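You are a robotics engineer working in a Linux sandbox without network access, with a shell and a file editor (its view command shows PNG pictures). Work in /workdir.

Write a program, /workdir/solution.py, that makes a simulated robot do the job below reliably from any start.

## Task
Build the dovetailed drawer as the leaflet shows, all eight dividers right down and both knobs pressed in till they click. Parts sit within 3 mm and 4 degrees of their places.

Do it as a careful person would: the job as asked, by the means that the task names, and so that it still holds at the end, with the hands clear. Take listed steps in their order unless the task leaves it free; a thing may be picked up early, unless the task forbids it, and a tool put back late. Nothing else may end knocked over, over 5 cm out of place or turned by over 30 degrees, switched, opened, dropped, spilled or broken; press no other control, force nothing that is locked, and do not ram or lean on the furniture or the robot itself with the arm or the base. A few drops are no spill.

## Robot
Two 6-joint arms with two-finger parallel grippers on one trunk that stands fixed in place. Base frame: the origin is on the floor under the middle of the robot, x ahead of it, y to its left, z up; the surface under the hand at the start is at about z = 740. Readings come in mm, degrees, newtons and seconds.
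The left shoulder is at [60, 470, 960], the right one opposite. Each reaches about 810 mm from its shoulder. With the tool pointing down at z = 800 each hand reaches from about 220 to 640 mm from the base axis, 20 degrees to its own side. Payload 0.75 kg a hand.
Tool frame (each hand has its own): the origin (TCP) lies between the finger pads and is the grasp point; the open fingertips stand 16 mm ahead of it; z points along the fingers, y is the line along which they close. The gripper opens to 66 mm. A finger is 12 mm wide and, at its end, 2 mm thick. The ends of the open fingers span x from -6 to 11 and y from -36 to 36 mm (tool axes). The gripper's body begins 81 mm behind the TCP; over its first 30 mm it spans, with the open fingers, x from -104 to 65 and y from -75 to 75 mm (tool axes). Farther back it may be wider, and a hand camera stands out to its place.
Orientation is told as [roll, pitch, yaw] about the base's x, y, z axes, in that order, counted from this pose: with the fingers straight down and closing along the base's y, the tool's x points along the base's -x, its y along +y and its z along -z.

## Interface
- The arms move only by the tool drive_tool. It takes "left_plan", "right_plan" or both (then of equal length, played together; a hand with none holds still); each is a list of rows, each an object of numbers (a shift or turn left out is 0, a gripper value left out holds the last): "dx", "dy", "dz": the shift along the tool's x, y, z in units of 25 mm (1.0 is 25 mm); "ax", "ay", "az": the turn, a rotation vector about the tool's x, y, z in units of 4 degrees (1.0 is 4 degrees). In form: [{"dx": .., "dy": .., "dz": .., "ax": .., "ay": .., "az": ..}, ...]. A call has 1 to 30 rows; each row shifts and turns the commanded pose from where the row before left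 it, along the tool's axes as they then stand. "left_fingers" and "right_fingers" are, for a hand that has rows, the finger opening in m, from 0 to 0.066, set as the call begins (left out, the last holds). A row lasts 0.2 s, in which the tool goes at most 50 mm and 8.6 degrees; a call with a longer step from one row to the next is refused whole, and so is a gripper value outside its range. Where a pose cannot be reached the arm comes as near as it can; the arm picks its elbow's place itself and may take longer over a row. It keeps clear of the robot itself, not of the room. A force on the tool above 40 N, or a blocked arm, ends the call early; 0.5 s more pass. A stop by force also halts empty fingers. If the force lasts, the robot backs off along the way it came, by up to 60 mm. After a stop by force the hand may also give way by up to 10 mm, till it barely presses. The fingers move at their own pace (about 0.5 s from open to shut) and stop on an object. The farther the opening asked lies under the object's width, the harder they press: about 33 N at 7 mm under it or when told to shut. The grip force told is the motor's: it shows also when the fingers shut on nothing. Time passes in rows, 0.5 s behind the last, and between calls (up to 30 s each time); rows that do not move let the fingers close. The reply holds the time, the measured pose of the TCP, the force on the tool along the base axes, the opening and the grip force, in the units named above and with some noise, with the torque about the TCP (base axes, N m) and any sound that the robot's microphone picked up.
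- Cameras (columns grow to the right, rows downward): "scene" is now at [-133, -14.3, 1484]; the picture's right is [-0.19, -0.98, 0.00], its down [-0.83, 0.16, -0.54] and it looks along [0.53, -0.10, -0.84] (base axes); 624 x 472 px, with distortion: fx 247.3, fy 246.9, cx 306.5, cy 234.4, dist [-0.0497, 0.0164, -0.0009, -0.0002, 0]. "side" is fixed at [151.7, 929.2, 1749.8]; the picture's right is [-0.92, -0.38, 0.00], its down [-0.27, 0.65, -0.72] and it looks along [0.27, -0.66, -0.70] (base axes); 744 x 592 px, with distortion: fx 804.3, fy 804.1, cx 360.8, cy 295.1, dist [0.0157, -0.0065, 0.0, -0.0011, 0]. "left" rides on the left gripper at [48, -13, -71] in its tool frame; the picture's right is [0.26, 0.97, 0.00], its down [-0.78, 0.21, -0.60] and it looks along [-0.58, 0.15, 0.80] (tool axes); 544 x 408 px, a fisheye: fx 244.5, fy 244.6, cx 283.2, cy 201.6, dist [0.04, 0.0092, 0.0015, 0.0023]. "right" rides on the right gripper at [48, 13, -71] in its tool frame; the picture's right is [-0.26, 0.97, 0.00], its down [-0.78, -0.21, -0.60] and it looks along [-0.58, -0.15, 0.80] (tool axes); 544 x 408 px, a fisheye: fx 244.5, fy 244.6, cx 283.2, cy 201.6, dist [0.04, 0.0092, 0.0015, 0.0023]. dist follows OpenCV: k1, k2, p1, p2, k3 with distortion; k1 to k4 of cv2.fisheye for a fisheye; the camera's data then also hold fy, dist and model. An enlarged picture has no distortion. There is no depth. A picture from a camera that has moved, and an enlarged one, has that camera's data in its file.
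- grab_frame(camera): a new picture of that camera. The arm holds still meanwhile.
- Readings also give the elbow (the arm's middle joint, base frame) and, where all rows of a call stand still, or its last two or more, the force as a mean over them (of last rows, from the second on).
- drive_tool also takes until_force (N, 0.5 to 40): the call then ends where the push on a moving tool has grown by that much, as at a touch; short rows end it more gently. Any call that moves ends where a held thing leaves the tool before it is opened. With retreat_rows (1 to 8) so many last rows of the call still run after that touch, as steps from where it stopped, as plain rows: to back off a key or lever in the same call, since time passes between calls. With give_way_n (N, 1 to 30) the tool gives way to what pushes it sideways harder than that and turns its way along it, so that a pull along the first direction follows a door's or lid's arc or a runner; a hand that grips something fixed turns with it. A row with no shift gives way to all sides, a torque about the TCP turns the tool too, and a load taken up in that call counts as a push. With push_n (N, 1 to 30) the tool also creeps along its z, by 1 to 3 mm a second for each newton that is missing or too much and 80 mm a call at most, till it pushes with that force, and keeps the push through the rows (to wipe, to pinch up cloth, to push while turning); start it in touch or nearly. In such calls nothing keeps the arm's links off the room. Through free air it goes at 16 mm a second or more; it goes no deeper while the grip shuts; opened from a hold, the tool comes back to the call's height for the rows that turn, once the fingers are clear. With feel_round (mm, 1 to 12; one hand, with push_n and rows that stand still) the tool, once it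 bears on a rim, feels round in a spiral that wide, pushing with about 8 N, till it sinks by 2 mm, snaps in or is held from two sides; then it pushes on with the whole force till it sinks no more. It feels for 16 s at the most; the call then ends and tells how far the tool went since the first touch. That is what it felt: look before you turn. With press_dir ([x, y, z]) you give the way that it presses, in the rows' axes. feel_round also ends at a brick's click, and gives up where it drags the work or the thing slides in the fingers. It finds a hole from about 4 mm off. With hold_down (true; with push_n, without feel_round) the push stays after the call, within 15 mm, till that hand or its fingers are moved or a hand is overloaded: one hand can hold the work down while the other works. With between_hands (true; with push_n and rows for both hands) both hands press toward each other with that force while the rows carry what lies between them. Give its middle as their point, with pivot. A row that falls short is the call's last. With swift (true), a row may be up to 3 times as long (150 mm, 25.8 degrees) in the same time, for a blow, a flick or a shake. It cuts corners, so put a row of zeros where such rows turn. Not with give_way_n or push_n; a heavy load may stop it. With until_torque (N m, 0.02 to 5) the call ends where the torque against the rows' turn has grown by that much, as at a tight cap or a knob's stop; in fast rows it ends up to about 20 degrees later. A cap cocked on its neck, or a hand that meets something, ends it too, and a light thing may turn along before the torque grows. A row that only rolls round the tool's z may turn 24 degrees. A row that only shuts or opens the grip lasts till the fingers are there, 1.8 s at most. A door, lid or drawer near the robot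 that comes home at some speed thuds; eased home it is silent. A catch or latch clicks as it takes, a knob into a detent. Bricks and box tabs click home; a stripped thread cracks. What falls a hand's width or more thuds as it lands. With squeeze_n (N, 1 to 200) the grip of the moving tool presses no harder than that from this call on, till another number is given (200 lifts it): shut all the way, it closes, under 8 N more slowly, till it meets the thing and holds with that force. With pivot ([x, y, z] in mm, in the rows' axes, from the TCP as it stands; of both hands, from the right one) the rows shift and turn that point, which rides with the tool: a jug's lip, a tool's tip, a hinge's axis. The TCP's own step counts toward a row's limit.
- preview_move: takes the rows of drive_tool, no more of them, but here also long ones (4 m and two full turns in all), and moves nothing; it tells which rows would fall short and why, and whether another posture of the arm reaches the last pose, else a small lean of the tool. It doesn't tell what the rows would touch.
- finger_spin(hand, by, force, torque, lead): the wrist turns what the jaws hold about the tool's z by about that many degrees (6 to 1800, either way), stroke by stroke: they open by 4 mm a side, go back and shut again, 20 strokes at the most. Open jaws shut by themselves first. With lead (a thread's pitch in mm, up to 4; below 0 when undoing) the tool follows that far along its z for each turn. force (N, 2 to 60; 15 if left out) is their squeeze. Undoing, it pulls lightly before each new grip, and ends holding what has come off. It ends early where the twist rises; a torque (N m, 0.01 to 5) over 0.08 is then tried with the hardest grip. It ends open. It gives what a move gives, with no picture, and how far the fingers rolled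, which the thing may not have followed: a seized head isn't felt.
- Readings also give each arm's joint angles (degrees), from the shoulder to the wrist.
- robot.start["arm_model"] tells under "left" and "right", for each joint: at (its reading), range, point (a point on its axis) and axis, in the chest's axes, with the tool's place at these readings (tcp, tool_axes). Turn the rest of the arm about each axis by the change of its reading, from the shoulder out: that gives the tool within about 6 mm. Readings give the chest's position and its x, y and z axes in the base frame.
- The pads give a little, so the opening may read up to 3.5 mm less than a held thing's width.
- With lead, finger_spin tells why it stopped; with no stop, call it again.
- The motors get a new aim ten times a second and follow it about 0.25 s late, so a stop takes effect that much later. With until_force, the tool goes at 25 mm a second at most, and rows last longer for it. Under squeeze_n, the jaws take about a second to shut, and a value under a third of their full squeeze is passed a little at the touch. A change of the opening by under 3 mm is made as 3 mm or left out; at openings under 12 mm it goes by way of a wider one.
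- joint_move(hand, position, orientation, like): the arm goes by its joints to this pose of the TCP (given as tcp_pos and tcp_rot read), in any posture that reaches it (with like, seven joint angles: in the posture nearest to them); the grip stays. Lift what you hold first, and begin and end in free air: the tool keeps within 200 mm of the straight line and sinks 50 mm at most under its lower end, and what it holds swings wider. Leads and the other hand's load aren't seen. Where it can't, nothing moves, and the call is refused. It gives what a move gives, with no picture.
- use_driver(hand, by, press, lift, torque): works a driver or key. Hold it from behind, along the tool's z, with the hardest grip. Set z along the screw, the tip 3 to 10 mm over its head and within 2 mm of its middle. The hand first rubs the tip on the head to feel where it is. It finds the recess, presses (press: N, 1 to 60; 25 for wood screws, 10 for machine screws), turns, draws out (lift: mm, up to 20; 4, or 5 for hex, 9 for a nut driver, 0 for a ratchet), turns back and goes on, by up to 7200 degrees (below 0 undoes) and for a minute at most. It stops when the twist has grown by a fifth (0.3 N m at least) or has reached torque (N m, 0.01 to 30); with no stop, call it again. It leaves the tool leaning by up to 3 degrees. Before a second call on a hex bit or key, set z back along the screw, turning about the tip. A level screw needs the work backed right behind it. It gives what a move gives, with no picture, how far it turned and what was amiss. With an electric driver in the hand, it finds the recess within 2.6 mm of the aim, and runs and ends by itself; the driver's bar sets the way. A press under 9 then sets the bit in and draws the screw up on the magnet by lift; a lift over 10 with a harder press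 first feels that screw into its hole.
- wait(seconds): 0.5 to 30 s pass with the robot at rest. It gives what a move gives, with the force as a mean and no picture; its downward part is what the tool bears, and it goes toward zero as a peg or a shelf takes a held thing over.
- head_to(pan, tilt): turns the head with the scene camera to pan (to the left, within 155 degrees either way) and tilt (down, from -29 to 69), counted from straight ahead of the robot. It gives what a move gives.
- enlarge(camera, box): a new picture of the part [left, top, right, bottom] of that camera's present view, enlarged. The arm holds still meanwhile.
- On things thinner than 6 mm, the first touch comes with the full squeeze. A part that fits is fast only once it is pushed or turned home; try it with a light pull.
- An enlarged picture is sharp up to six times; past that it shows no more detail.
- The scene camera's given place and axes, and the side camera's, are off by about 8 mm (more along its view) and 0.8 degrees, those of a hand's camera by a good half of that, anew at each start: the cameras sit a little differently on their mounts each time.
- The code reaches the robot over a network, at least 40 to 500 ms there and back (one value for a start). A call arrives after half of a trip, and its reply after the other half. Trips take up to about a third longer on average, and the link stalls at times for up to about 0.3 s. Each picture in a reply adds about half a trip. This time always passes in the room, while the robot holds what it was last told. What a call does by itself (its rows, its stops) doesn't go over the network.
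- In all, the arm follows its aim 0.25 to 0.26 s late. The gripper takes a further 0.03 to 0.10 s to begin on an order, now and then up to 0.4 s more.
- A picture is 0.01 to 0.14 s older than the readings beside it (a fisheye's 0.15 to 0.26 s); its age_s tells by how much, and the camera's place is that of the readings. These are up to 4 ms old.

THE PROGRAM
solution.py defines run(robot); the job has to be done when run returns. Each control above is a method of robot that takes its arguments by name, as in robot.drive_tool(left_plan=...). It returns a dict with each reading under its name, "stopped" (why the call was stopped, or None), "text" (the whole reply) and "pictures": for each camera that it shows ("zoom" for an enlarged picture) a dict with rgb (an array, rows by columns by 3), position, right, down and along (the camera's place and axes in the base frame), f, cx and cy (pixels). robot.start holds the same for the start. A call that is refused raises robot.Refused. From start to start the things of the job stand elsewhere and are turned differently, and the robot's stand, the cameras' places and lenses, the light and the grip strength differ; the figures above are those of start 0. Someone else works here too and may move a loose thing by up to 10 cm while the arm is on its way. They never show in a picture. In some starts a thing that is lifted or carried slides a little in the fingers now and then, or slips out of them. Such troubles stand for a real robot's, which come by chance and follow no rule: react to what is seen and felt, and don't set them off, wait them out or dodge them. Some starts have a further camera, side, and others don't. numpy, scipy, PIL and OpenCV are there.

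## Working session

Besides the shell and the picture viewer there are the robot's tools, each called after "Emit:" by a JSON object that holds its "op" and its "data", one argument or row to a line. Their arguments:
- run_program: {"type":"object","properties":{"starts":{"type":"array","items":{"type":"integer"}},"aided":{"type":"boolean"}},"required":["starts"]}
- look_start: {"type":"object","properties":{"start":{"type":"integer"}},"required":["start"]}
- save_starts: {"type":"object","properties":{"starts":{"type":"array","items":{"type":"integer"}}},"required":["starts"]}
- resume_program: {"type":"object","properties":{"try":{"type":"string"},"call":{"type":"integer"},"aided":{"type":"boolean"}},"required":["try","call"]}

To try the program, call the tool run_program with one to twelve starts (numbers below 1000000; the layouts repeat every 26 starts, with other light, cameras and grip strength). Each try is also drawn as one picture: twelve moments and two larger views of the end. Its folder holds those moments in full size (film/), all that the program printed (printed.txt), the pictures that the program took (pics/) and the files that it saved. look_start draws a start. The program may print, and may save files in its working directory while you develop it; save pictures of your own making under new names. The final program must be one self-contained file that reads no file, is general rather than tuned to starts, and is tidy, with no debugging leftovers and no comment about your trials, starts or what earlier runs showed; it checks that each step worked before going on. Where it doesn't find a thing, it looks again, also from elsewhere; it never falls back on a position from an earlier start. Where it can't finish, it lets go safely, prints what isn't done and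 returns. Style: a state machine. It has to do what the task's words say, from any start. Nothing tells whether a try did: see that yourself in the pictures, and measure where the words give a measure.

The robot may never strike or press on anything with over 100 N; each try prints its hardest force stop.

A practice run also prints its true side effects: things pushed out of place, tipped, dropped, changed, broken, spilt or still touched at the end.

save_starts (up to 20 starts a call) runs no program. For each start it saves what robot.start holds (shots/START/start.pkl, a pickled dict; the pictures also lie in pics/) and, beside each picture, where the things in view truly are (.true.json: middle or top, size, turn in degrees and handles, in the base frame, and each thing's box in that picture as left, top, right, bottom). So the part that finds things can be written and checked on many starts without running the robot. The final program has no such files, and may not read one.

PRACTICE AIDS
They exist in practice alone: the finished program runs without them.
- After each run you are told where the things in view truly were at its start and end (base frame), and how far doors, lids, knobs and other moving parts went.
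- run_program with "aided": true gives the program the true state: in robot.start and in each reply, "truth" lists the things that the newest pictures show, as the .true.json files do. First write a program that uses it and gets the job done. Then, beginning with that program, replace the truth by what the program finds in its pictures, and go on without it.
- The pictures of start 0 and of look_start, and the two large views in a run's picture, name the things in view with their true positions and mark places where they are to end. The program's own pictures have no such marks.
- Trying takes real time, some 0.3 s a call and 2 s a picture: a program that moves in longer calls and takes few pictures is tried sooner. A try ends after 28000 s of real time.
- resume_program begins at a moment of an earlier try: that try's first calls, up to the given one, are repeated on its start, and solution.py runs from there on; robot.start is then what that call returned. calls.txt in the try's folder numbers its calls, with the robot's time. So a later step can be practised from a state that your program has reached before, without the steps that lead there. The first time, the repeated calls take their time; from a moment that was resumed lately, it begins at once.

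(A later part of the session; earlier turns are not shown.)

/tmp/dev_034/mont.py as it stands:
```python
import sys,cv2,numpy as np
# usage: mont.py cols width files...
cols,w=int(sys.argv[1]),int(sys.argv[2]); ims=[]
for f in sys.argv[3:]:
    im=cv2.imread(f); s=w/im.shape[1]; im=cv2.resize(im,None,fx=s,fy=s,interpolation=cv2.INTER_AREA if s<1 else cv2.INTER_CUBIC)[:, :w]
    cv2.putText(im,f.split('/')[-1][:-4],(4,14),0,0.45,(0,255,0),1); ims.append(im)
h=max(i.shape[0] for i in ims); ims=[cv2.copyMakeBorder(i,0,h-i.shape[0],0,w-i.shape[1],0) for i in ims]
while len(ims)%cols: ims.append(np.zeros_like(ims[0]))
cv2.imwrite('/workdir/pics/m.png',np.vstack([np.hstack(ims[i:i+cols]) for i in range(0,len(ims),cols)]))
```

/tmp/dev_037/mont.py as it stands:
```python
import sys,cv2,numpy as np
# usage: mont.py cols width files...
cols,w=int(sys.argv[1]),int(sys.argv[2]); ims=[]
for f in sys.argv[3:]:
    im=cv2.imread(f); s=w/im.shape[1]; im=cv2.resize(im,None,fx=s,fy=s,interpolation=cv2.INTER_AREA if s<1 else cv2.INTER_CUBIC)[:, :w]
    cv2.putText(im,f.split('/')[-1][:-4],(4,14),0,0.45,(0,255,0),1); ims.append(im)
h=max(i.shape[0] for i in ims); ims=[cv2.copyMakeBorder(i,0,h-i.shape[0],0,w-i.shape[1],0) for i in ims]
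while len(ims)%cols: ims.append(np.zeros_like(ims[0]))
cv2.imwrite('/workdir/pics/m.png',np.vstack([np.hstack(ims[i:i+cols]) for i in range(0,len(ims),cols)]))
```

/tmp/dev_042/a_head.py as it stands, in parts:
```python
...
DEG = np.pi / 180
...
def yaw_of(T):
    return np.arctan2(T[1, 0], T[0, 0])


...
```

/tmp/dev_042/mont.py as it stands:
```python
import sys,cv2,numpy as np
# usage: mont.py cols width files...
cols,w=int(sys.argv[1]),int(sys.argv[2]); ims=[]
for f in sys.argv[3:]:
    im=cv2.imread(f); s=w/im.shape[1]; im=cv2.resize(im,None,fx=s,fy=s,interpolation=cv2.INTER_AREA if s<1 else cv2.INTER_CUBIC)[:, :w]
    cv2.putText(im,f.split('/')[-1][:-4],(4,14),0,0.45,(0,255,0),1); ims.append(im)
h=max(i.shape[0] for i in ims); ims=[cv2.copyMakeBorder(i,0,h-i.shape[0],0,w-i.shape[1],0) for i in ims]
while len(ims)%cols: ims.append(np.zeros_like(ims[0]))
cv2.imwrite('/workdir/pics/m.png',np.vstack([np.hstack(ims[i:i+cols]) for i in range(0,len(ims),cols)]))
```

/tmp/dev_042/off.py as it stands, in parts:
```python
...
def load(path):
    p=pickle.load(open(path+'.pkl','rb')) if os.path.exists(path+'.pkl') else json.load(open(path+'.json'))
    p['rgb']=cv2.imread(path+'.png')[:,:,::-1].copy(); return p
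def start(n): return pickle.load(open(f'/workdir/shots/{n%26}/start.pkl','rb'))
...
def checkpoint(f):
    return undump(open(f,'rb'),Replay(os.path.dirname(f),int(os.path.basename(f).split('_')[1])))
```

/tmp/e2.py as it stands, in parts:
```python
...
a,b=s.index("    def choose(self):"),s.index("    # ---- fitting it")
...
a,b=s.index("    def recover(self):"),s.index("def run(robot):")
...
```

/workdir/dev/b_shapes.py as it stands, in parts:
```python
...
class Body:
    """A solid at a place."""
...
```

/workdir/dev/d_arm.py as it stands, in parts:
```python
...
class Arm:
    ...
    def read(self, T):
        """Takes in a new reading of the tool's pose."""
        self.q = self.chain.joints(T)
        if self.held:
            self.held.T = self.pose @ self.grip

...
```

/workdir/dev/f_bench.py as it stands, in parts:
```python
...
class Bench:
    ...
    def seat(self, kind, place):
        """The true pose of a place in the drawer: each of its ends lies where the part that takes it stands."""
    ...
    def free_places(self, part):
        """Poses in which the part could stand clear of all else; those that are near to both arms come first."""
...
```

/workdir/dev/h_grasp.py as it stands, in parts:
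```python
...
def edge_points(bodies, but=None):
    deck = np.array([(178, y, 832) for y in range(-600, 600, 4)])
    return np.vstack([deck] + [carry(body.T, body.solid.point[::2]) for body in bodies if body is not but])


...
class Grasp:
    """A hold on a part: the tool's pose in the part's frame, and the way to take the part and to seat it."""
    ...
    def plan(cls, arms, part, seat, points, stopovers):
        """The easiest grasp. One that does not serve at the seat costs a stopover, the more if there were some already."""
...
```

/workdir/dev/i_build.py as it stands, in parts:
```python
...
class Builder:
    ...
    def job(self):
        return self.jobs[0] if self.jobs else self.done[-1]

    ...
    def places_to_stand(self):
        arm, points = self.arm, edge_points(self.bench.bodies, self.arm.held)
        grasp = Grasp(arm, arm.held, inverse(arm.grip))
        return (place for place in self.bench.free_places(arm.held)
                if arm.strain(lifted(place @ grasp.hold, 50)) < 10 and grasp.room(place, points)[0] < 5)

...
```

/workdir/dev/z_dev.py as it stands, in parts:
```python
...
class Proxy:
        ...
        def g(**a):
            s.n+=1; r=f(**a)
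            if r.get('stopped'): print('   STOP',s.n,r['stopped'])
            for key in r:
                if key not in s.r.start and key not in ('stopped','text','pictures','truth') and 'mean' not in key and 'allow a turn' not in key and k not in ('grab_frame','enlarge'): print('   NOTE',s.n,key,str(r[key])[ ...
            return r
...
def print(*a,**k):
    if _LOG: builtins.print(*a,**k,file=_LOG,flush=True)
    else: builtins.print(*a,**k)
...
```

```bash
cd /workdir; cat dev/d_arm.py
```

```text
# ---------------------------------------------------------------- arms

DOWN = np.diag([-1.0, 1.0, -1.0])
REACH = 588.0
OVERHEAD = TABLE + WALL + 24
JOINT_LOW = np.array([-170, -85, 12, -165, 8, -171]) * DEG
JOINT_HIGH = np.array([170, 77, 160, 165, 122, 171]) * DEG


def tool_pose(reply, hand):
    axes = Rotation.from_euler("xyz", reply[hand + "_tcp_rot"], degrees=True).as_matrix()
    return pose(reply[hand + "_tcp_pos"], axes @ DOWN)


class Chain:
    """An arm's joints: waist, shoulder, elbow, forearm roll, wrist pitch and wrist roll, all 0 when upright."""

    AXES = (EZ, EY, EY, EZ, EY, EZ)

    def __init__(self, start, hand):
        model = start["arm_model"][hand]
        points = np.array(model["point"] + [model["tcp"]])[[1, 3, 5, 7]]
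        self.shoulder = points[0] + start["chest position"]
        self.upper, self.fore, self.palm = np.linalg.norm(np.diff(points, axis=0), axis=1)

    def frames(self, q):
        """The frame of each link, and last that of the tool."""
        T, out = pose(self.shoulder), []
        for axis, angle, length in zip(self.AXES, q, (0, self.upper, self.fore, 0, 0, self.palm)):
            T = T @ pose(axes=turn(axis * angle))
            out.append(T)
            T = T @ pose(EZ * length)
        return out + [T]

    def tool(self, q):
        return self.frames(q)[-1]

    def jacobian(self, q):
        """Shift and turn of the tool for each joint, in the base's axes."""
        *links, tool = self.frames(q)
        axes = np.array([T[:3, :3] @ axis for T, axis in zip(links, self.AXES)])
        return np.vstack([np.cross(axes, tool[:3, 3] - np.array(links)[:, :3, 3]).T, axes.T])

    def joints(self, T):
        x, y, z = T[:3, 3] - self.palm * T[:3, 2] - self.shoulder
        reach = np.linalg.norm((x, y, z))
        elbow = np.arccos(np.clip((reach ** 2 - self.upper ** 2 - self.fore ** 2) / (2 * self.upper * self.fore), -1, 1))
        shoulder = np.arctan2(np.hypot(x, y), z) - np.arctan2(self.fore * np.sin(elbow), self.upper + self.fore * np.cos(elbow))
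        waist = np.arctan2(y, x)
        M = (turn(EZ * waist) @ turn(EY * (shoulder + elbow))).T @ T[:3, :3]
        return np.array([waist, shoulder, elbow, np.arctan2(M[1, 2], M[0, 2]), np.arccos(np.clip(M[2, 2], -1, 1)),
                         np.arctan2(M[2, 1], -M[2, 0])])


class Trouble(Exception):
    """A step did not go as it should."""


class Missing(Trouble):
    """A thing is not where it was thought to be."""


class Calibration:
    """Where the tool truly is at given joint readings; a Kalman filter learns it from the hand camera."""

    # Shift and tilt of the arm's foot, joint offsets, sag of the links, shift and turn of the tool.
    SPREAD = np.r_[12, 12, 5, [0.5 * DEG] * 2, np.array([1, 0.6, 0.6, 1, 1, 2]) * DEG, [0.6 * DEG] * 4, [3] * 3, [2 * DEG] * 3]
    DRIFT = np.r_[[0.7] * 3, np.zeros(12), [0.3] * 3, [0.25 * DEG] * 3]

    def __init__(self, chain):
        self.chain, self.state, self.covariance = chain, np.zeros(len(self.SPREAD)), np.diag(self.SPREAD ** 2)
        self.last = None

    def tool(self, q, state=None):
        s = self.state if state is None else state
        upper, fore, hand = np.sin(np.cumsum(q[[1, 2, 4]]))
        sag = np.array([0, s[11] * upper + s[12] * fore, s[13] * fore, 0, s[14] * hand, 0])
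        foot = pose(s[:3]) @ about(self.chain.shoulder, (s[3], s[4], 0))
        return foot @ self.chain.tool(q + s[5:11] + sag) @ pose(s[15:18], turn(s[18:21]))

    def joints(self, T):
        """The readings at which the tool is truly at this pose."""
        q = self.chain.joints(T)
        for _ in range(4):
            q = self.chain.joints(T @ inverse(self.tool(q)) @ self.chain.tool(q))
        return q

    def doubt(self, q):
        """The freedoms of the tool's pose at these readings, about its place and in the base's axes."""
        if self.last is not None:
            way = np.linalg.norm((q - self.last) * (1, 1, 1, 0.5, 0.5, 0.3))
            self.covariance += np.diag(self.DRIFT ** 2) * min(1.0, 0.03 + way / (40 * DEG))
        self.last, here = q, self.tool(q)
        steps = np.diag(self.SPREAD) * 0.01
        slope = np.array([twist(here, self.tool(q, self.state + step)) / step.sum() for step in steps]).T
        freedoms = np.linalg.cholesky(slope @ self.covariance @ slope.T)
        self.gain = np.linalg.solve(freedoms, slope @ self.covariance).T
        self.freedoms = freedoms
        return freedoms

    def learn(self, T, covariance):
        """Takes in the pose that a fit has found within the freedoms last given."""
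        for _ in range(3):
            self.state = self.state + self.gain @ np.linalg.solve(self.freedoms, twist(self.tool(self.last), T))
        self.covariance = self.covariance - self.gain @ (np.eye(6) - covariance) @ self.gain.T


class Arm:
    """Moves a tool to true poses: the aims that it sends allow for the joints' sag and friction."""

    STILL = np.array([0.012, 0.06, 0.04, 0.03, 0.03, 0.02]) * DEG
    MOST_BIAS = np.r_[[9.0] * 3, [1.5 * DEG] * 3]

    def __init__(self, rig, hand):
        self.rig, self.hand, self.side = rig, hand, 1 if hand == "left" else -1
        self.chain = Chain(rig.reply, hand)
        self.calibration = Calibration(self.chain)
        self.q = self.chain.joints(tool_pose(rig.reply, hand))
        self.aim = self.chain.tool(self.q)
        self.wanted, self.heading, self.bias = self.q, np.ones(6), np.zeros(6)
        self.given_mount, self.pictures = inverse(self.aim) @ camera_pose(rig.reply["pictures"][hand]), 1
        self.mount = self.find_mount(rig.reply["pictures"][hand])
        self.held, self.grip = None, np.eye(4)
        self.rest = flat(330, self.side * 560, 1040, self.side * 20 * DEG) @ pose(axes=DOWN)

    def find_mount(self, picture):
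        """The camera's true pose on the tool, from the fingers in its picture."""
        camera = Frame(self.given_mount)
        fit = Fit([View(picture, camera)], self.fingers(np.eye(4), BLADES, "finger"))
        fit.free([camera], camera.T, leeway(4, 0.3))
        if fit.seek().refine((3, 2, 1, 0.8)).support()[0] < 0.6:
            fit.undo()
        return camera.T

    @property
    def other(self):
        return self.rig.right if self.hand == "left" else self.rig.left

    @property
    def pose(self):
        return self.calibration.tool(self.q)

    @property
    def planned(self):
        return self.calibration.tool(self.wanted)

    @property
    def opening(self):
        return self.rig.reply[self.hand + "_width"]

    @property
    def squeeze(self):
        return self.rig.reply[self.hand + "_finger_force"]

    def grips(self, part):
        return -4.5 < self.opening - span(part, inverse(part.T) @ self.pose) < 1.5

    def read(self, T):
        """Takes in a new reading of the tool's pose."""
        self.q = self.chain.joints(T)
        if self.held:
            self.held.T = self.pose @ self.grip

    def read_camera(self, T):
        """Takes in the camera's pose, which is newer than the last reading; the two agree on average."""
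        self.pictures += 1
        seen = inverse(tool_pose(self.rig.reply, self.hand)) @ T
        self.given_mount = between(self.given_mount, seen, 1 / self.pictures)
        self.read(T @ inverse(self.given_mount))

    def fingers(self, T, solids=FINGERS, kind="arm"):
        return [Body(kind, T @ pose(EY * side * self.opening / 2), solids[side]) for side in (-1, 1)]

    def bodies(self):
        links = self.chain.frames(self.q)
        return self.fingers(self.pose) + [Body("arm", self.pose, PALM)] + [Body("arm", links[k], LINK) for k in (1, 2)]

    def aim_for(self, q, heading):
        """The commanded pose that brings the joints to these readings when they come in these directions."""
        upper, fore = np.sin(np.cumsum(q[1:3]))
        load = 0.55 * upper + 0.45 * fore
        sag = np.array([0, 1.9 * load, 0.4, 0, 0, 0])
        friction = np.array([0.12, 0.25 + 1.15 * load, 0.43, 0.13, 0.16, 0.15])
        return nudged(self.chain.tool(q - (sag - heading * friction) * DEG), self.bias)

    def send(self, aims, opening=None, **options):
        """Plays commanded poses; gives the reason if the arm was stopped."""
        rows = []
        for aim in aims:
            start, (distance, angle) = self.aim, apart(self.aim, aim)
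            count = int(max(distance / 48, angle / (8.3 * DEG))) + 1
            for k in range(1, count + 1):
                step = inverse(self.aim) @ between(start, aim, k / count)
                rows.append(dict(zip(("dx", "dy", "dz", "ax", "ay", "az"),
                                     np.r_[step[:3, 3] / 25, turn_of(step) / (4 * DEG)].tolist())))
                self.aim = between(start, aim, k / count)
        if opening is not None:
            options[self.hand + "_fingers"] = float(np.clip(opening, 0, 66)) / 1000
        for k in range(0, len(rows), 30):
            reply = self.rig.call("drive_tool", **{self.hand + "_plan": rows[k:k + 30]}, **options)
            if reply["stopped"] or "out of reach" in reply["text"]:
                self.wanted, self.aim = self.q, self.chain.tool(self.q)
                return reply["stopped"] or "out of reach"
        return None

    def follow(self, path, opening=None, learning=0.3):
        """Goes through these joint readings, one a row. Coming down in free air, it learns by how much it misses."""
        aims = []
        for q in path:
            moves = np.abs(q - self.wanted) > self.STILL
            self.heading = np.where(moves, np.sign(q - self.wanted), self.heading)
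            self.wanted = np.where(moves, q, self.wanted)
            aims.append(self.aim_for(q, self.heading))
        self.wanted = path[-1]
        stopped = self.send(aims + aims[-1:], opening)
        if stopped:
            raise Trouble(f"the {self.hand} arm was stopped: {stopped}")
        if self.heading[1] > 0:
            miss = twist(self.chain.tool(self.q), self.chain.tool(self.wanted))
            self.bias = np.clip(self.bias + learning * miss, -self.MOST_BIAS, self.MOST_BIAS)

    def straight(self, start, goal, step):
        """The joint readings along a straight line between true poses, so many mm apart."""
        distance, angle = apart(start, goal)
        count = int(max(distance, angle * 250) / step) + 1
        return [self.joints(between(start, goal, k / count)) for k in range(1, count + 1)]

    def joints(self, T):
        return np.clip(self.calibration.joints(self.in_reach(T)), JOINT_LOW, JOINT_HIGH)

    def line(self, goal, step=20.0, **options):
        self.follow(self.straight(self.planned, goal, step), **options)

    def home_in(self, via, goal, tolerance, tries=5):
        """Comes to the goal by the same short way again and again, till it ends within the tolerance."""
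        limits = np.r_[tolerance, tolerance, max(tolerance, 0.8), [0.7 * tolerance * DEG] * 3]
        for k in range(tries):
            self.follow(self.straight(self.planned, via, 5) + self.straight(via, goal, 1.5), learning=0)
            miss = twist(self.pose, self.planned)
            if np.abs(miss / limits).max() < 1 + k / 4:
                break
            self.bias = np.clip(self.bias + 0.6 * miss, -self.MOST_BIAS, self.MOST_BIAS)

    @staticmethod
    def miss_between(A, B):
        return np.linalg.norm(twist(A, B) * (1, 1, 0.5, 50, 50, 100))

    def in_reach(self, T):
        """The pose, drawn toward the shoulder where it lies too far out."""
        wrist = T[:3, 3] - T[:3, 2] * self.chain.palm - self.chain.shoulder
        return pose(-unit(wrist * (1, 1, 0)) * max(0, np.linalg.norm(wrist) - REACH - 8)) @ T

    def lowest(self, T):
        """The height of the lowest point of the fingers and their load, with the tool at this pose."""
        points = [carry(T, box([0], (-33, 33), [TIP]))] + ([Body(self.held.kind, T @ self.grip).corners()] if self.held else [])
        return np.vstack(points)[:, 2].min()

    def overhead(self, T):
        """The pose raised till the hand and its load pass over everything on the table."""
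        return lifted(T, max(0, OVERHEAD - self.lowest(T)))

    def travel(self, goal, opening=None):
        """Rises, goes across on the near side of the table, and comes down at the goal."""
        start = self.planned
        up, over = self.overhead(start), self.overhead(goal)
        marks = [up[:3, 3], over[:3, 3]]
        if np.linalg.norm(marks[0] - marks[1]) > 150:
            marks[1:1] = [np.r_[min(mark[0], 470), mark[1:]] for mark in marks]
        way = np.cumsum([0] + [np.linalg.norm(b - a) + 1e-6 for a, b in zip(marks, marks[1:])])
        swing = np.linspace(*(self.calibration.joints(self.in_reach(T)) for T in (up, over)), 9)
        yaws = np.unwrap([np.arctan2(*self.calibration.tool(q)[1::-1, 1]) for q in swing])
        yaw = yaws[-1] - yaws[0]
        count = int(max(way[-1] / 28, abs(yaw) / (5 * DEG), np.ptp(swing, axis=0).max() / (6 * DEG))) + 4
        path = self.straight(start, up, 20.0)
        for share in (1 - np.cos(np.linspace(0, np.pi, count)[1:])) / 2:
            axes = turn(EZ * yaw * share) @ between(up, pose(axes=turn(-EZ * yaw)) @ over, share)[:3, :3]
            place = np.array([np.interp(share * way[-1], way, axis) for axis in np.transpose(marks)])
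            path.append(self.joints(self.overhead(pose(place, axes))))
        self.follow(path + self.straight(over, goal, 20.0), opening=opening)

    def withdraw(self):
        if apart(self.pose, self.rest)[0] > 40:
            self.travel(self.rest)

    def strain(self, T):
        """0 for a pose that is reached with ease."""
        q = self.calibration.joints(T)
        wrist = np.linalg.norm(self.chain.frames(q)[4][:3, 3] - self.chain.shoulder)
        beyond = np.maximum(JOINT_LOW + 12 * DEG - q, q - JOINT_HIGH + 12 * DEG).clip(0)[[0, 1, 3, 4, 5]]
        return (((beyond / (3 * DEG)) ** 2).sum() + (max(0, wrist - REACH + 45) / 30) ** 2 + (max(0, wrist - REACH) / 2) ** 2
                + self.miss_between(self.calibration.tool(q), T))

    def jump(self, goal):
        """Goes by the robot's own joint move, after which the commanded pose is known exactly."""
        q, self.bias = self.joints(goal), np.zeros(6)
        self.heading = np.where(np.abs(q - self.wanted) > 0.5 * DEG, np.sign(q - self.wanted), self.heading)
        aim = self.aim_for(q, self.heading)
        angles = Rotation.from_matrix(aim[:3, :3] @ DOWN).as_euler("xyz", degrees=True)
        self.rig.call("joint_move", hand=self.hand, position=aim[:3, 3].tolist(), orientation=angles.tolist(),
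                      like=list(self.rig.reply[self.hand + "_joint angles"]))
        self.wanted, self.aim = q, aim

    def back_off(self, shift):
        """Leaves what the tool has pressed on, from wherever the robot's own pressing has left its aim."""
        self.send([pose(shift * share) @ self.aim for share in np.linspace(0.2, 1, 5)])
        self.jump(self.pose)

    def set_fingers(self, opening, rows=4):
        self.send([self.aim] * rows, opening)


class Rig:
    """The robot with its newest readings."""

    def __init__(self, robot):
        self.robot, self.reply = robot, robot.start
        self.left, self.right = self.arms = Arm(self, "left"), Arm(self, "right")

    def call(self, control, **arguments):
        try:
            self.reply = getattr(self.robot, control)(**arguments)
        except self.robot.Refused as refusal:
            raise Trouble(f"{control} was refused: {refusal}") from None
        for arm in self.arms:
            arm.read(tool_pose(self.reply, arm.hand))
        return self.reply

    def picture(self, camera, box=None):
        if box is None:
            return self.robot.grab_frame(camera=camera)["pictures"][camera]
        return self.robot.enlarge(camera=camera, box=[int(v) for v in box])["pictures"]["zoom"]
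```

```bash
cd /workdir; sed -n 530,600p runs/043_start71/log.txt | cut -c1-190; cat dev/sum.sh dev/pr.sh dev/rs.sh
```

```text
  move 537 r 2 miss [-1.9  0.8  0.4 -0.1  0.1 -0.0] F [-18.0 -13.0   3.0] w 5.2  off [ 3.0 -1.3 26.9 -0.8 -0.5 -0.0]
  move 538 r 4 miss [-1.4 -1.3 -3.5 -0.1  0.0 -0.2] F [ 11.0   8.0   1.0] w 5.2  off [ 0.2  1.0 18.1 -0.6 -0.3 -0.2]
  move 539 r 3 miss [-3.4  0.5 -2.6 -0.6  0.8  0.1] F [-19.0 -13.0   3.0] w 5.2  off [ 3.4 -2.0 28.7 -0.5 -0.3  0.1]
  move 540 r 5 miss [-1.5 -0.9 -4.3 -0.3  0.5 -0.1] F [ 6.0  3.0  1.0] w 5.2  off [ 3.7 -2.2 26.0 -0.7 -0.5 -0.1]
  move 541 r 5 miss [-1.4  1.6 -2.4 -0.2  0.2 -0.2] F [-10.0  -8.0   4.0] w 5.2  off [ 1.1 -1.1 20.2 -0.5 -0.3 -0.2]
  move 542 r 3 miss [-1.8  1.2 -2.3 -0.3  0.1 -0.1] F [-11.0  -8.0   2.0] w 5.2  off [ 3.3 -1.6 24.0 -0.8 -0.3 -0.0]
short divider 1: it sticks on the way down
[542] recover short divider 1 t=1106 real=1317
  move 543 r 5 miss [-2.4  2.0 -1.2 -0.3  0.3  0.1] F [ 5.0  5.0 -5.0] w 5.2  off [ 5.5  0.8 68.2 -0.5 -0.1  0.1]
[544] bring short divider 1 t=1109 real=1320
  move 545 r 5 miss [ 0.1 -0.2 -0.2 -0.2 -0.4 -0.0] F [14.0 12.0 -6.0] w 5.2  off [-0.3 -0.2 68.7 -0.4  0.3 -0.0]
  look 545 corr [-0.0  0.2 -0.1 -0.1 -0.1 -0.0] sup 0.64 0.77 part 0.67/286 pl 0.64 foc 0.71 grip [ 0.3 -0.1 -0.2 -0.1  0.1 -0.2]  off [-2.0  0.5 68.3 -0.5  0.5 -0.2] 4s
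     ends [-2.2  0.1 22.7 -2.2  0.5 23.9]
[547] start_divider short divider 1 t=1111 real=1326
  move 548 r 5 miss [ 0.7 -1.6 -1.5 -0.2 -0.1 -0.1] F [-10.0  -8.0   2.0] w 5.2  off [-14.4  -0.5  59.9  -0.1   7.2  -0.1]
  look 548 corr [ 0.1 -0.2 -0.2 -0.0 -0.1 -0.0] sup 0.64 0.78 part 0.69/283 pl 0.66 foc 0.70 grip [-0.0  0.0  0.0 -0.1 -0.1  0.0]  off [-14.5  -0.5  59.7  -0.1   7.2  -0.0] 5s
     ends [-15.8  -0.5   5.0 -17.0  -0.5  24.4]
  move 551 r 9 miss [-0.7 -1.3 -0.6 -0.1  0.1 -0.0] F [-16.0 -13.0   2.0] w 5.2  off [-6.9 -1.5 46.9 -0.7  7.0 -0.1]
  move 552 r 8 miss [ 2.3  0.8 -0.4 -0.1 -0.2  0.1] F [-16.0 -15.0   2.0] w 5.2  off [-5.4 -4.9 47.1 -1.1  7.1  0.0]
  move 553 r 8 miss [-2.3  0.4 -0.1 -0.1  0.1  0.3] F [-16.0 -14.0   2.0] w 5.2  off [-5.1 -0.1 47.4 -0.8  7.1  0.2]
  move 554 r 8 miss [ 0.2  0.7 -0.4  0.1 -0.2 -0.1] F [-16.0 -14.0   2.0] w 5.2  off [-5.1 -2.9 47.2 -1.0  7.0 -0.2]
  move 555 r 6 miss [ 0.8 -0.5 -1.1 -0.0 -0.4 -0.2] F [-17.0 -16.0   3.0] w 5.2  off [-1.0 -3.5 46.4 -1.2  7.1 -0.3]
  move 556 r 10 miss [ 2.0  0.4 -0.4 -0.2 -0.1 -0.4] F [-17.0 -15.0   2.0] w 5.2  off [ 0.3  2.0 47.2  1.4  7.2 -0.3]
  move 557 r 3 miss [ 2.7  0.8 -0.4 -0.1 -0.2 -0.3] F [-1.0 -1.0  2.0] w 5.2  off [ 0.6  2.6 47.3  1.7  7.1 -0.2]
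  move 558 r 7 miss [ 0.7  0.6 -3.9 -0.2  0.1 -0.1] F [ 3.0  1.0  0.0] w 5.2  off [ 0.7  0.5 43.6  0.5  7.2 -0.1]
  look 558 corr [-0.0 -0.2 -0.4  0.0 -0.0 -0.0] sup 0.63 0.78 part 0.65/289 pl 0.63 foc 0.71 grip [-0.2  0.0  0.2  0.0 -0.5 -0.0]  off [ 1.0  0.3 43.4  0.5  6.6 -0.2] 3s
     ends [  1.7  -0.0 -10.6   0.6   0.7   7.4]
[560] level_divider short divider 1 t=1135 real=1355
  move 561 r 10 miss [-0.4  0.1  1.7 -0.1 -0.3  0.0] F [ 4.0  4.0 -4.0] w 5.2  off [ 0.3  1.5 46.3  1.1  4.9 -0.8]
  move 562 r 16 miss [-0.6  0.5  2.6 -0.2  0.1 -0.2] F [ 5.0  6.0 -4.0] w 5.2  off [ 0.6 -0.8 45.5 -1.4  3.9  0.7]
  move 563 r 17 miss [-0.1  1.2  5.6 -0.2 -0.6 -0.0] F [10.0  8.0 -3.0] w 5.2  off [ 1.3  0.9 47.1  1.0  2.8 -0.9]
  move 564 r 17 miss [-1.1  0.1  2.6  0.2 -0.2 -0.2] F [18.0 16.0 -6.0] w 5.2  off [ 0.7 -0.5 42.6 -1.8  1.3  0.7]
  move 565 r 18 miss [-1.1  1.0  6.6  0.0 -0.1 -0.2] F [-5.0 -4.0 -3.0] w 5.2  off [ 1.7  2.2 45.2  1.5  0.4 -1.1]
  move 566 r 17 miss [-1.0 -0.5 -0.5 -0.1  0.2 -0.2] F [ 5.0  3.0  1.0] w 5.2  off [ 0.1 -0.3 35.4 -1.5  0.1  0.8]
  look 566 corr [-0.3  0.1 -0.1 -0.0 -0.1 -0.1] sup 0.63 0.77 part 0.67/262 pl 0.61 foc 0.71 grip [-0.0  0.1 -0.1  0.0  0.0 -0.1]  off [ 0.1 -0.0 35.3 -1.6  0.2  0.6] 4s
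     ends [ 0.1  1.1 -9.9  0.2 -0.6 -9.5]
[568] lower_divider short divider 1 t=1161 real=1378
  move 569 r 4 miss [-1.6 -0.2 -1.7 -0.6  0.2  0.1] F [-18.0 -15.0   4.0] w 5.2  off [ 1.8 -1.4 32.4 -0.8 -0.1  0.1]
  move 570 r 4 miss [-0.9 -1.0 -5.7 -0.4  0.3 -0.5] F [-1.0 -1.0  1.0] w 5.2  off [ 0.2  0.5 23.2 -0.3 -0.0 -0.5]
  move 571 r 4 miss [-2.7 -0.6 -4.7 -0.6  0.5 -0.0] F [-16.0 -13.0   3.0] w 5.2  off [ 3.0 -2.5 32.6 -1.2 -0.5 -0.0]
  move 572 r 7 miss [-1.1 -0.8 -6.0 -0.3  0.2 -0.3] F [ 7.0  5.0  0.0] w 5.2  off [ 1.9 -1.7 26.0 -1.2 -0.5 -0.3]
  move 573 r 5 miss [-4.3  0.2 -5.6 -0.8  0.7  0.2] F [-19.0 -14.0   2.0] w 5.2  off [ 4.6 -3.4 37.2 -1.3 -0.6  0.2]
  move 574 r 8 miss [-2.6 -2.1 -8.5 -0.7  0.8 -0.2] F [-8.0 -7.0  2.0] w 5.2  off [ 4.0 -3.1 32.9 -1.2 -0.6 -0.1]
  move 575 r 8 miss [-2.2  1.0 -3.8 -0.1  0.3  0.1] F [ 5.0  4.0  1.0] w 5.2  off [ 2.2 -2.6 29.6 -1.2 -0.8  0.1]
  move 576 r 6 miss [-2.4 -1.4 -8.2 -0.4  0.6 -0.2] F [ 7.0  5.0 -1.0] w 5.2  off [ 2.3 -2.7 29.2 -1.1 -0.7 -0.2]
short divider 1: it sticks on the way down
[576] recover short divider 1 t=1179 real=1402
  move 577 r 4 miss [-1.3  0.9  0.1 -0.2 -0.0 -0.3] F [11.0  8.0 -6.0] w 5.2  off [ 3.2 -1.7 70.1 -1.1 -0.5 -0.4]
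[578] bring short divider 1 t=1182 real=1405
  move 579 r 5 miss [ 0.3  0.5  6.3 -0.0 -0.5  0.2] F [-4.0 -3.0 -4.0] w 5.2  off [ 0.4 -0.6 75.3 -0.5  0.1  0.2]
  look 579 corr [ 0.2  0.0 -0.1 -0.1 -0.2  0.0] sup 0.64 0.78 part 0.69/282 pl 0.65 foc 0.70 grip [ 0.1 -0.0 -0.3 -0.0  0.2 -0.1]  off [-2.0  1.0 75.1 -0.7  0.4 -0.1] 3s
     ends [-2.2  0.6 29.6 -2.2  0.8 30.6]
[581] start_divider short divider 1 t=1184 real=1410
  move 582 r 5 miss [ 1.3 -0.3 -0.5 -0.3 -0.2 -0.2] F [-18.0 -14.0   2.0] w 5.2  off [-13.3  -1.4  60.8  -0.1   7.3  -0.2]
  look 582 corr [ 0.1 -0.4  0.2  0.0 -0.1 -0.1] sup 0.64 0.79 part 0.70/282 pl 0.67 foc 0.70 grip [ 0.0  0.0  0.1 -0.0  0.1  0.0]  off [-13.8  -1.4  60.9  -0.2   7.4  -0.2] 3s
     ends [-15.3  -1.7   5.8 -16.5  -1.2  25.9]
  move 585 r 9 miss [-1.4 -0.9 -1.1 -0.2  0.0  0.0] F [-11.0 -10.0   2.0] w 5.2  off [-6.3 -1.2 48.2 -0.9  7.1 -0.0]
  move 586 r 8 miss [ 2.0  0.3 -0.2  0.0  0.0 -0.2] F [-18.0 -16.0   2.0] w 5.2  off [-5.6 -4.9 49.2 -0.9  6.9 -0.2]
  move 587 r 8 miss [-0.0  0.1 -0.9 -0.0 -0.1  0.1] F [-18.0 -16.0   2.0] w 5.2  off [-5.4 -2.9 48.5 -1.1  7.0  0.0]
  move 588 r 6 miss [-1.5 -0.3 -4.3 -0.6  0.1  0.0] F [-15.0 -13.0   1.0] w 5.2  off [ 1.6 -4.3 61.7 -1.9  6.7 -0.1]
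  move 589 r 21 miss [-1.2  0.9 -6.4 -0.1  0.2  0.1] F [ 9.0  7.0  0.0] w 5.2  off [  3.9   2.6  61.8   0.5   6.1   0.1]
  move 590 r 21 miss [-1.6 -0.1 -9.2 -0.7  0.2  0.1] F [-2.0 -3.0 -1.0] w 5.2  off [ 2.5 -0.0 58.7 -0.5  6.8  0.1]
  look 590 corr [-0.2 -0.1 -0.4  0.1 -0.0 -0.0] sup 0.64 0.78 part 0.67/283 pl 0.65 foc 0.71 grip [-0.2 -0.0  0.2 -0.1 -0.0  0.0]  off [ 2.9  0.2 58.4 -0.5  6.7  0.2] 3s
     ends [ 1.9  0.4  4.2  0.8 -0.2 22.5]
short divider 1: its end does not find the groove
[592] recover short divider 1 t=1208 real=1431
  move 593 r 2 miss [-0.1  1.6  5.1  0.5 -0.8 -0.0] F [13.0 10.0 -4.0] w 5.2  off [ 4.7 -0.5 83.4 -1.4  6.4  0.1]
[594] survey short divider 1 t=1212 real=1433
  move 595 r 28 miss [-0.1 -0.6  1.8 -0.3 -0.2  0.2] F [-7.0  3.0 -4.0] w 5.2  off [-616.4  249.8  250.2   54.9   33.7 -108.8]
[598] bring short divider 1 t=1218 real=1447
  move 599 r 28 miss [ 1.6 -1.9 -2.4 -0.2 -0.1 -0.0] F [-17.0 -13.0   2.0] w 5.2  off [-2.2 -1.3 66.5 -0.1  0.2 -0.0]
#!/bin/bash
# sum.sh NNN : troubles, mends and notes of a run
for d in /workdir/runs/$1_start*; do echo "== $(basename $d) $(tail -1 $d/log.txt | cut -c1-80) slides=$(grep -c '\] slide_side' $d/log.txt) second=$(grep -c '\] catch_second' $d/log.txt)"; grep -n "^the \|^knob\|^long\|^short\|Error\|Not done\|Not sure\|FAILED\|-> press\|-> retake\|NOTE.*\(thud\|slip\)" $d/log.txt | grep -v "snap" | cut -c1-${2:-130} | head -${3:-10}; done
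#!/bin/bash
# pr.sh [from to] : print the newest run's log
d=$(ls -d /workdir/runs/* | tail -1); echo $d; sed -n "${1:-1},${2:-200}p" $d/log.txt | cut -c1-200
#!/bin/bash
# rs.sh checkpoint.pkl [extra python file] : builds a solution.py that resumes from the checkpoint
cd /workdir; python - "$1" > /tmp/resume.py <<'P'
import sys,base64,zlib,os
f=sys.argv[1]; n=int(os.path.basename(f).split('_')[1])
print("import base64,zlib\nRESUME=(zlib.decompress(base64.b64decode(%r)),%d)"%(base64.b64encode(zlib.compress(open(f,'rb').read())),n))
P
dev/mk.sh z_dev.py /tmp/resume.py $2
```

```bash
cd /workdir; grep -n "reach short divider 1" -A1 runs/043_start71/log.txt; python - <<'E'
import ast
for l in open('runs/043_start71/moves.txt'):
    r=ast.literal_eval(l)
    if r[0] in (568,569,570,571,573,585,586,587,588,589,590): print(r[0],r[4][1],r[4][2])
E
grep -n "short divider 1: " -B12 runs/043_start61/log.txt | cut -c1-170 | head -30;  grep -n "reach short divider 1" -A1 runs/043_start6[17]/log.txt
```

```text
470:[480] reach short divider 1 t=928 real=1067
471-  grasp right tilt 0 at 23 open 28/22 cost 35.0 drop 0 top True
--
491:[501] reach short divider 1 t=1020 real=1219
492-  grasp right tilt 55 at -16 open 28/16 cost 44.8 drop 13 top True
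--
626:[620] reach short divider 1 t=1300 real=1583
627-  grasp right tilt 55 at -16 open 28/28 cost 55.0 drop 13 top True
569 [38.564, 77.0, 30.798, 65.199, 57.119, -85.727] [38.7, 77.007, 30.815, 64.565, 57.28, -85.14]
570 [38.638, 77.0, 31.713, 65.476, 56.819, -86.174] [38.721, 77.039, 32.573, 65.553, 56.118, -86.27]
571 [38.569, 77.0, 30.448, 65.498, 56.856, -86.254] [38.729, 77.038, 31.002, 65.206, 56.785, -85.893]
573 [38.495, 77.0, 29.495, 65.209, 57.166, -85.784] [38.783, 77.219, 29.749, 64.644, 57.404, -85.066]
585 [39.734, 77.0, 23.471, 52.997, 61.757, -73.463] [39.78, 76.496, 24.613, 53.062, 61.408, -73.838]
586 [39.734, 77.0, 23.471, 52.997, 61.757, -73.463] [39.645, 77.683, 22.135, 52.729, 62.157, -72.83]
587 [39.734, 77.0, 23.471, 52.997, 61.757, -73.463] [39.759, 77.057, 23.508, 52.989, 61.643, -73.651]
588 [40.187, 77.0, 20.631, 52.32, 62.416, -71.917] [40.325, 77.163, 20.876, 51.924, 62.367, -71.756]
589 [40.237, 77.0, 20.299, 52.791, 64.149, -70.126] [40.353, 77.647, 20.22, 53.027, 63.892, -70.41]
590 [40.237, 77.0, 20.297, 52.551, 63.445, -70.814] [40.418, 77.795, 20.128, 52.081, 63.373, -70.73]
428-  move 432 r 12 miss [ 0.2  0.8  0.7 -0.0 -0.0  0.2] F [13.0 14.0 -4.0] w 5.1  off [-1.0 -1.0 43.7 -0.8 -3.7 -0.7]
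429-  move 433 r 12 miss [-0.1  1.2 -0.3 -0.2 -0.0  0.0] F [14.0 14.0 -4.0] w 5.1  off [-1.3  1.2 41.3  0.8 -2.8  0.9]
430-  move 434 r 12 miss [-0.2  0.4 -0.5 -0.2  0.1  0.1] F [-1.0 -1.0 -5.0] w 5.1  off [-0.6 -1.6 39.6 -0.9 -1.7 -0.8]
431-  move 435 r 12 miss [ 0.6  1.7  0.6 -0.5 -0.1  0.0] F [-0.0  2.0 -4.0] w 5.1  off [-1.9  2.0 39.2  0.9 -0.9  1.0]
432-  move 436 r 12 miss [ 0.9  1.0 -1.8 -0.1 -0.2  0.1] F [ 1.0  1.0  4.0] w 5.1  off [-1.4 -0.3 34.3 -0.7 -0.1 -0.8]
433-  look 436 corr [-0.4 -0.3 -0.2  0.1 -0.1  0.0] sup 0.78 0.78 part 0.78/238 pl 0.67 foc 0.76 grip [ 0.2 -0.0  0.1  0.0 -0.2 -0.1]  off [-1.2 -0.6 34.2 -0.6 -0.3 -0.7]
434-     ends [  1.3   0.4 -11.2   1.3  -1.4 -10.4]
435-[438] lower_divider short divider 1 t=846 real=963
436-  move 439 r 5 miss [ 0.7  1.5 -1.4 -0.0  0.0  0.2] F [ 1.0  0.0  4.0] w 5.1  off [-1.5  0.8 18.7 -0.0 -0.0  0.2]
437-  move 440 r 2 miss [ 1.0  2.0  3.6  0.1 -0.1  0.3] F [-2.0 -4.0  9.0] w 5.1  off [-2.0  1.2 16.5  0.1  0.1  0.3]
438-  look 440 corr [-0.2 -0.3 -0.1 -0.0  0.0 -0.0] sup 0.79 0.76 part 0.84/216 pl 0.74 foc 0.74 grip [-0.1 -0.0  0.1 -0.0 -0.1  0.1]  off [-1.4  0.5 16.3  0.1 -0.0  0.2]
439-     ends [  1.5   0.2 -28.8   1.5   0.8 -28.7]
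440:short divider 1: it is not down
--
460-  move 459 r 12 miss [-0.4 -0.8  0.0 -0.5  0.1  0.2] F [14.0 14.0 -4.0] w 5.1  off [ 0.8 -1.8 43.1 -0.9 -4.1 -0.7]
461-  move 460 r 12 miss [-0.4 -1.3  0.6 -0.1  0.3  0.3] F [13.0 13.0 -4.0] w 5.1  off [ 0.5  0.7 42.2  0.5 -2.6  1.2]
462-  move 461 r 12 miss [-0.1 -0.7  1.9 -0.5  0.1  0.2] F [11.0 12.0 -4.0] w 5.1  off [-0.1 -1.4 42.0 -0.9 -1.9 -0.8]
463-  move 462 r 12 miss [-1.0 -0.6 -0.6 -0.5  0.3 -0.2] F [ 7.0 10.0 -5.0] w 5.1  off [-0.5  0.1 38.0  0.5 -0.8  0.7]
464-  move 463 r 12 miss [ 1.6 -2.5 -2.6 -0.3  0.0  0.1] F [-8.0 -8.0  3.0] w 5.1  off [ 1.5  0.1 33.5 -0.9 -0.3 -0.8]
465-  look 463 corr [-0.1 -0.2 -0.2  0.0 -0.0  0.0] sup 0.78 0.77 part 0.80/240 pl 0.74 foc 0.76 grip [ 0.1 -0.0  0.2  0.0 -0.2 -0.2]  off [ 1.4  0.1 33.3 -0.9 -0.5 -0.6]
466-     ends [ -1.3   1.1 -12.4  -1.3  -0.4 -11.0]
467-[465] lower_divider short divider 1 t=893 real=1029
468-  move 466 r 5 miss [-0.0 -1.0 -2.0 -0.5  0.5  0.0] F [-9.0 -8.0  5.0] w 5.1  off [ 1.3 -0.4 18.1 -0.5 -0.4  0.0]
469-  move 467 r 2 miss [-0.2 -0.0  3.5 -0.3  0.5  0.2] F [ -9.0 -11.0   7.0] w 5.1  off [ 0.2 -0.5 16.6 -0.5 -0.2  0.2]
470-  look 467 corr [ 0.2 -0.2 -0.8 -0.1  0.1  0.0] sup 0.78 0.78 part 0.82/215 pl 0.51 foc 0.74 grip [-0.4  0.0 -0.2 -0.0  0.4  0.0]  off [ 1.2 -0.4 15.7 -0.6 -0.0  0.2]
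471-     ends [ -1.2  -0.4 -29.4  -1.2   0.2 -29.3]
472:short divider 1: it is not down
runs/043_start61/log.txt:400:[403] reach short divider 1 t=754 real=881
runs/043_start61/log.txt-401-  grasp right tilt -35 at -23 open 20/20 cost 15.9 drop 13 top True
--
runs/043_start67/log.txt:392:[389] reach short divider 1 t=685 real=854
runs/043_start67/log.txt-393-  grasp right tilt 35 at 23 open 20/20 cost 18.4 drop 13 top True
```

```bash
cd /workdir; python - <<'E'
import pickle
s=pickle.load(open('shots/0/start.pkl','rb'))
print(s['arm_model']['right']['range'], s['arm_model']['right']['at'])
E
sed -n 470,495p runs/043_start71/log.txt | cut -c1-170; ls runs/043_start71/L_0[45]*; cat /tmp/plan.py
```

```text
[[-175.0, 175.0], [-104.0, 70.0], [0.0, 0.0], [2.0, 178.0], [-175.0, 175.0], [-105.0, 126.0], [-175.0, 175.0]] [40.23, 5.91, 0.0, 85.92, 0.17, 88.76, 40.21]
[480] reach short divider 1 t=928 real=1067
  grasp right tilt 0 at 23 open 28/22 cost 35.0 drop 0 top True
  move 482 l 43 miss [ 0.8 -0.1  1.7  0.2 -0.3 -0.0] F [-1.0 -1.0 -5.0] w 23.8 
  move 484 r 46 miss [ 0.4  0.6  0.2  0.0  0.0 -0.4] F [-7.0 -4.0  2.0] w 28.1 
  look 485 corr [ 0.4  0.5 -0.2 -0.0 -0.1  0.1] sup 0.75 0.77 part 0.66/227 pl 0.58 foc 0.69  3s
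[487] take short divider 1 t=960 real=1084
  move 488 r 3 miss [-0.1  1.2  1.8  0.2  0.0 -0.2] F [ 2.0  2.0  3.0] w 28.1 
  look 488 corr [ 0.2  0.1 -0.2 -0.0  0.0 -0.0] sup 0.74 part 0.55/129 pl 0.53 foc 0.60  2s
  move 490 r 8 miss [-1.2  0.2  0.1  0.2  0.1  0.1] F [ 0.0  0.0  4.0] w 28.1 
  move 492 r 8 miss [ 1.6  0.8 -0.1  0.2 -0.3 -0.0] F [-1.0  0.0 -6.0] w 5.2  off [-322.4  121.5   69.1   -0.5    0.1   86.6]
  look 492 corr [ 0.3 -0.0  0.0  0.1 -0.1 -0.1] sup 0.76 part 0.81/118 pl 0.67 foc 0.60 grip [ 1.5 -0.0 -0.8  0.2 -0.2  0.0]  off [-322.5  119.7   69.9   -0.6   -0.2   86
[493] bring short divider 1 t=970 real=1093
[493] stop_over short divider 1 t=970 real=1093
  move 494 r 26 miss [ 0.5  0.7  1.2  0.2 -0.0  0.0] F [ 2.0  1.0  5.0] w 5.2  off [-418.7  247.4   12.1   -0.0   -0.2   -8.5]
  look 494 corr [-0.1  0.0 -0.2 -0.1  0.0 -0.0] sup 0.75 part 0.84/118 pl 0.52 foc 0.60 grip [ 0.4 -0.0  0.0  0.1 -1.0  0.0]  off [-418.5  247.4   11.5   -0.1   -1.1   -8
  move 496 r 7 miss [-1.0 -0.5  0.3 -0.0 -0.0  0.1] F [-3.0  0.0  3.0] w 5.2  off [-419.9  249.0   -5.7   -0.0    0.0   -8.5]
  move 497 r 7 miss [-0.8  0.0 -2.0 -0.0  0.1  0.2] F [-1.0  1.0  4.0] w 5.2  off [-419.3  248.8   -8.0    0.1   -0.0   -8.4]
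  move 498 r 7 miss [ 0.8 -0.2  0.2  0.1 -0.1 -0.0] F [ 2.0  2.0  4.0] w 5.2  off [-419.7  247.2   -5.8   -0.1   -0.0   -8.6]
  move 499 r 5 miss [ 1.1  0.2  2.6  0.1 -0.1  0.0] F [-0.0 -1.0 16.0] w 5.2  off [-419.4  246.8  -10.4   -0.1   -0.1   -8.5]
  move 501 r 10 miss [ 2.1 -0.9  1.8 -0.0 -0.3 -0.1] F [-0.0  1.0 -7.0] w 21.2 
[501] choose short divider 1 t=1020 real=1215
[501] reach short divider 1 t=1020 real=1219
  grasp right tilt 55 at -16 open 28/16 cost 44.8 drop 13 top True
  move 502 r 21 miss [ 2.4 -1.7  0.1 -0.6 -0.4  0.1] F [-5.0  4.0  3.0] w 28.1 
  look 503 corr [-1.2  0.1  0.1 -0.0 -0.0  0.1] sup 0.57 0.84 part 0.78/393 pl 0.63 foc 0.63  3s
[505] take short divider 1 t=1028 real=1225
runs/043_start71/L_0400.jpg
runs/043_start71/L_0404.jpg
runs/043_start71/L_0407.jpg
runs/043_start71/L_0410.jpg
runs/043_start71/L_0418.jpg
runs/043_start71/L_0426.jpg
runs/043_start71/L_0431.jpg
runs/043_start71/L_0435.jpg
runs/043_start71/L_0440.jpg
runs/043_start71/L_0443.jpg
runs/043_start71/L_0447.jpg
runs/043_start71/L_0450.jpg
runs/043_start71/L_0453.jpg
runs/043_start71/L_0461.jpg
runs/043_start71/L_0469.jpg
runs/043_start71/L_0474.jpg
runs/043_start71/L_0478.jpg
runs/043_start71/L_0485.jpg
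runs/043_start71/L_0488.jpg
runs/043_start71/L_0492.jpg
runs/043_start71/L_0494.jpg
runs/043_start71/L_0503.jpg
runs/043_start71/L_0506.jpg
runs/043_start71/L_0511.jpg
runs/043_start71/L_0513.jpg
runs/043_start71/L_0516.jpg
runs/043_start71/L_0524.jpg
runs/043_start71/L_0532.jpg
runs/043_start71/L_0545.jpg
runs/043_start71/L_0548.jpg
runs/043_start71/L_0558.jpg
runs/043_start71/L_0566.jpg
runs/043_start71/L_0579.jpg
runs/043_start71/L_0582.jpg
runs/043_start71/L_0590.jpg
runs/043_start71/L_0599.jpg
exec(open('/workdir/dev/off.py').read())
class Fake:
    def __init__(s,n): s.start=start(n)
def world(n):
    B=Builder(Fake(n)); b=B.bench; tb=truth_bodies(n)
    for g in b.groups:
        t=next(x for x in tb if x.kind==g[0].kind); tb.remove(t); put(g,t.T)
    return B,b
def slide(b):
    k=0
    while k<12:
        s=Sliding(b); d=s.plan()
        if d is None: break
        b.bottom.T=d[2]; k+=1
    b.bottom.T=flat(*b.bottom.T[:3,3],wrap(yaw_of(b.bottom.T),np.pi)); return k,s.cost
class Go(Exception): pass
def travel(*a,**k): raise Go()
if __name__=='__main__':
  for n in eval(sys.argv[1]):
    t=time.time(); B,b=world(n); k,c=slide(b); out='%2d drags %d cost %4.1f site %3.0f %4.0f %3.0f |'%(n,k,c,*b.bottom.T[:2,3],yaw_of(b.bottom.T)/DEG)
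    Arm.withdraw=lambda s:None; Arm.travel=travel
    def sd(place):
        p=B.arm.held; B.arm.held=None; p.T=place; b.add_stray(p)
    B.set_down=sd
    while B.jobs:
        B.choose(); j=B.job; g=j.grasp; B.arm=g.arm; p=j.part; out+=' %2.0f'%g.cost+'d'*(g.drop>0)
        b.take_out(p); g.arm.held=p; g.arm.grip=inverse(g.hold)
        try:
            B.bring()(); out+='(stop %.0f %.0f %.0f)'%(*p.T[:2,3],yaw_of(p.T)/DEG); continue
        except Go: pass
        p.T=B.seat; g.arm.held=None; B.join(); B.done.append(B.jobs.pop(0))
        if len(B.done)<3: put(b.built,pose(-EX*6)@b.bottom.T)
    print(out,'%.0fs'%(time.time()-t),flush=True)
```

```bash
cd /workdir; cat > /tmp/t1.py <<'E'
exec(open('/workdir/dev/off.py').read())
B=checkpoint('runs/043_start71/ck_0493_stop_over.pkl').__self__; b=B.bench; part=B.job.part
print('seat',B.seat[:3,3], [(g[0].kind,g[0].T[:2,3].round(),round(yaw_of(g[0].T)/DEG)) for g in b.groups])
pts=edge_points(b.bodies,part)
t=time.time()
for k,place in enumerate(B.places_to_stand()):
    gs=[Grasp.plan([a],Body(part.kind,place),B.seat,pts,0) for a in B.rig.arms]
    print(k,place[:2,3],round(yaw_of(place)/DEG),[(round(g.cost,1),round(np.arcsin(g.hold[0,2])/DEG)) for g in gs if g.arm],'%.0f'%(time.time()-t))
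    if k>14: break
print(len(b.free_places(part)))
print(sorted({tuple(p[:2,3].round().astype(int).tolist()) for p in b.free_places(part)}))
E
python /tmp/t1.py; python dev/mont.py 2 800 runs/043_start71/L_0503.jpg runs/043_start71/L_0511.jpg
```

```text
seat [ 462.80   88.23  751.00] [('short_holder', array([ 384.00, -180.00]), -175), ('long_holder', array([ 494.00,  324.00]), -180), ('bottom', array([ 385.00,   76.00]), 9), ('tray', array([ 546.00, -282.00]), -1)]
0 [ 280.00 -286.96] 90 [(np.float64(35.0), 0)] 1
1 [ 280.00 -286.96] -90 [(np.float64(35.0), 0)] 3
2 [ 280.00 -325.22] 90 [(np.float64(35.0), 0)] 4
3 [ 280.00 -325.22] -90 [(np.float64(35.0), 0)] 5
4 [ 314.29 -325.22] 0 [(np.float64(35.0), 0)] 6
5 [ 314.29 -325.22] 135 [(np.float64(35.0), 0)] 7
6 [ 314.29 -325.22] 180 [(np.float64(35.0), 0)] 9
7 [ 314.29 -325.22] -45 [(np.float64(35.0), 0)] 10
8 [ 348.57 -325.22] 0 [(np.float64(35.0), 0)] 11
9 [ 348.57 -325.22] 180 [(np.float64(35.0), 0)] 12
10 [ 382.86 -325.22] 0 [(np.float64(35.0), 0)] 13
11 [ 382.86 -325.22] 180 [(np.float64(35.0), 0)] 15
12 [ 280.00 -363.48] 90 [(np.float64(35.0), 0)] 16
13 [ 280.00 -363.48] -90 [(np.float64(35.0), 0)] 17
14 [ 314.29 -363.48] 0 [(np.float64(35.0), 0)] 18
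15 [ 314.29 -363.48] 45 [(np.float64(35.0), 0)] 19
220
[(280, -440), (280, -402), (280, -363), (280, -325), (280, -287), (280, 287), (280, 325), (280, 363), (280, 402), (280, 440), (314, -440), (314, -402), (314, -363), (314, -325), (314, 210), (314, 287), (314, 325), (314, 363), (314, 402), (314, 440), (349, -440), (349, -402), (349, -363), (349, -325), (349, 210), (349, 287), (349, 325), (349, 363), (349, 402), (349, 440), (383, -440), (383, -402), (383, -363), (383, -325), (383, 402), (383, 440), (417, -440), (417, -402), (417, -363), (417, 440), (451, -440), (451, -402), (451, -363), (451, 440), (486, -440), (486, -402), (486, -363), (486, -325), (486, 440), (520, -440), (520, -402), (520, 440)]
```

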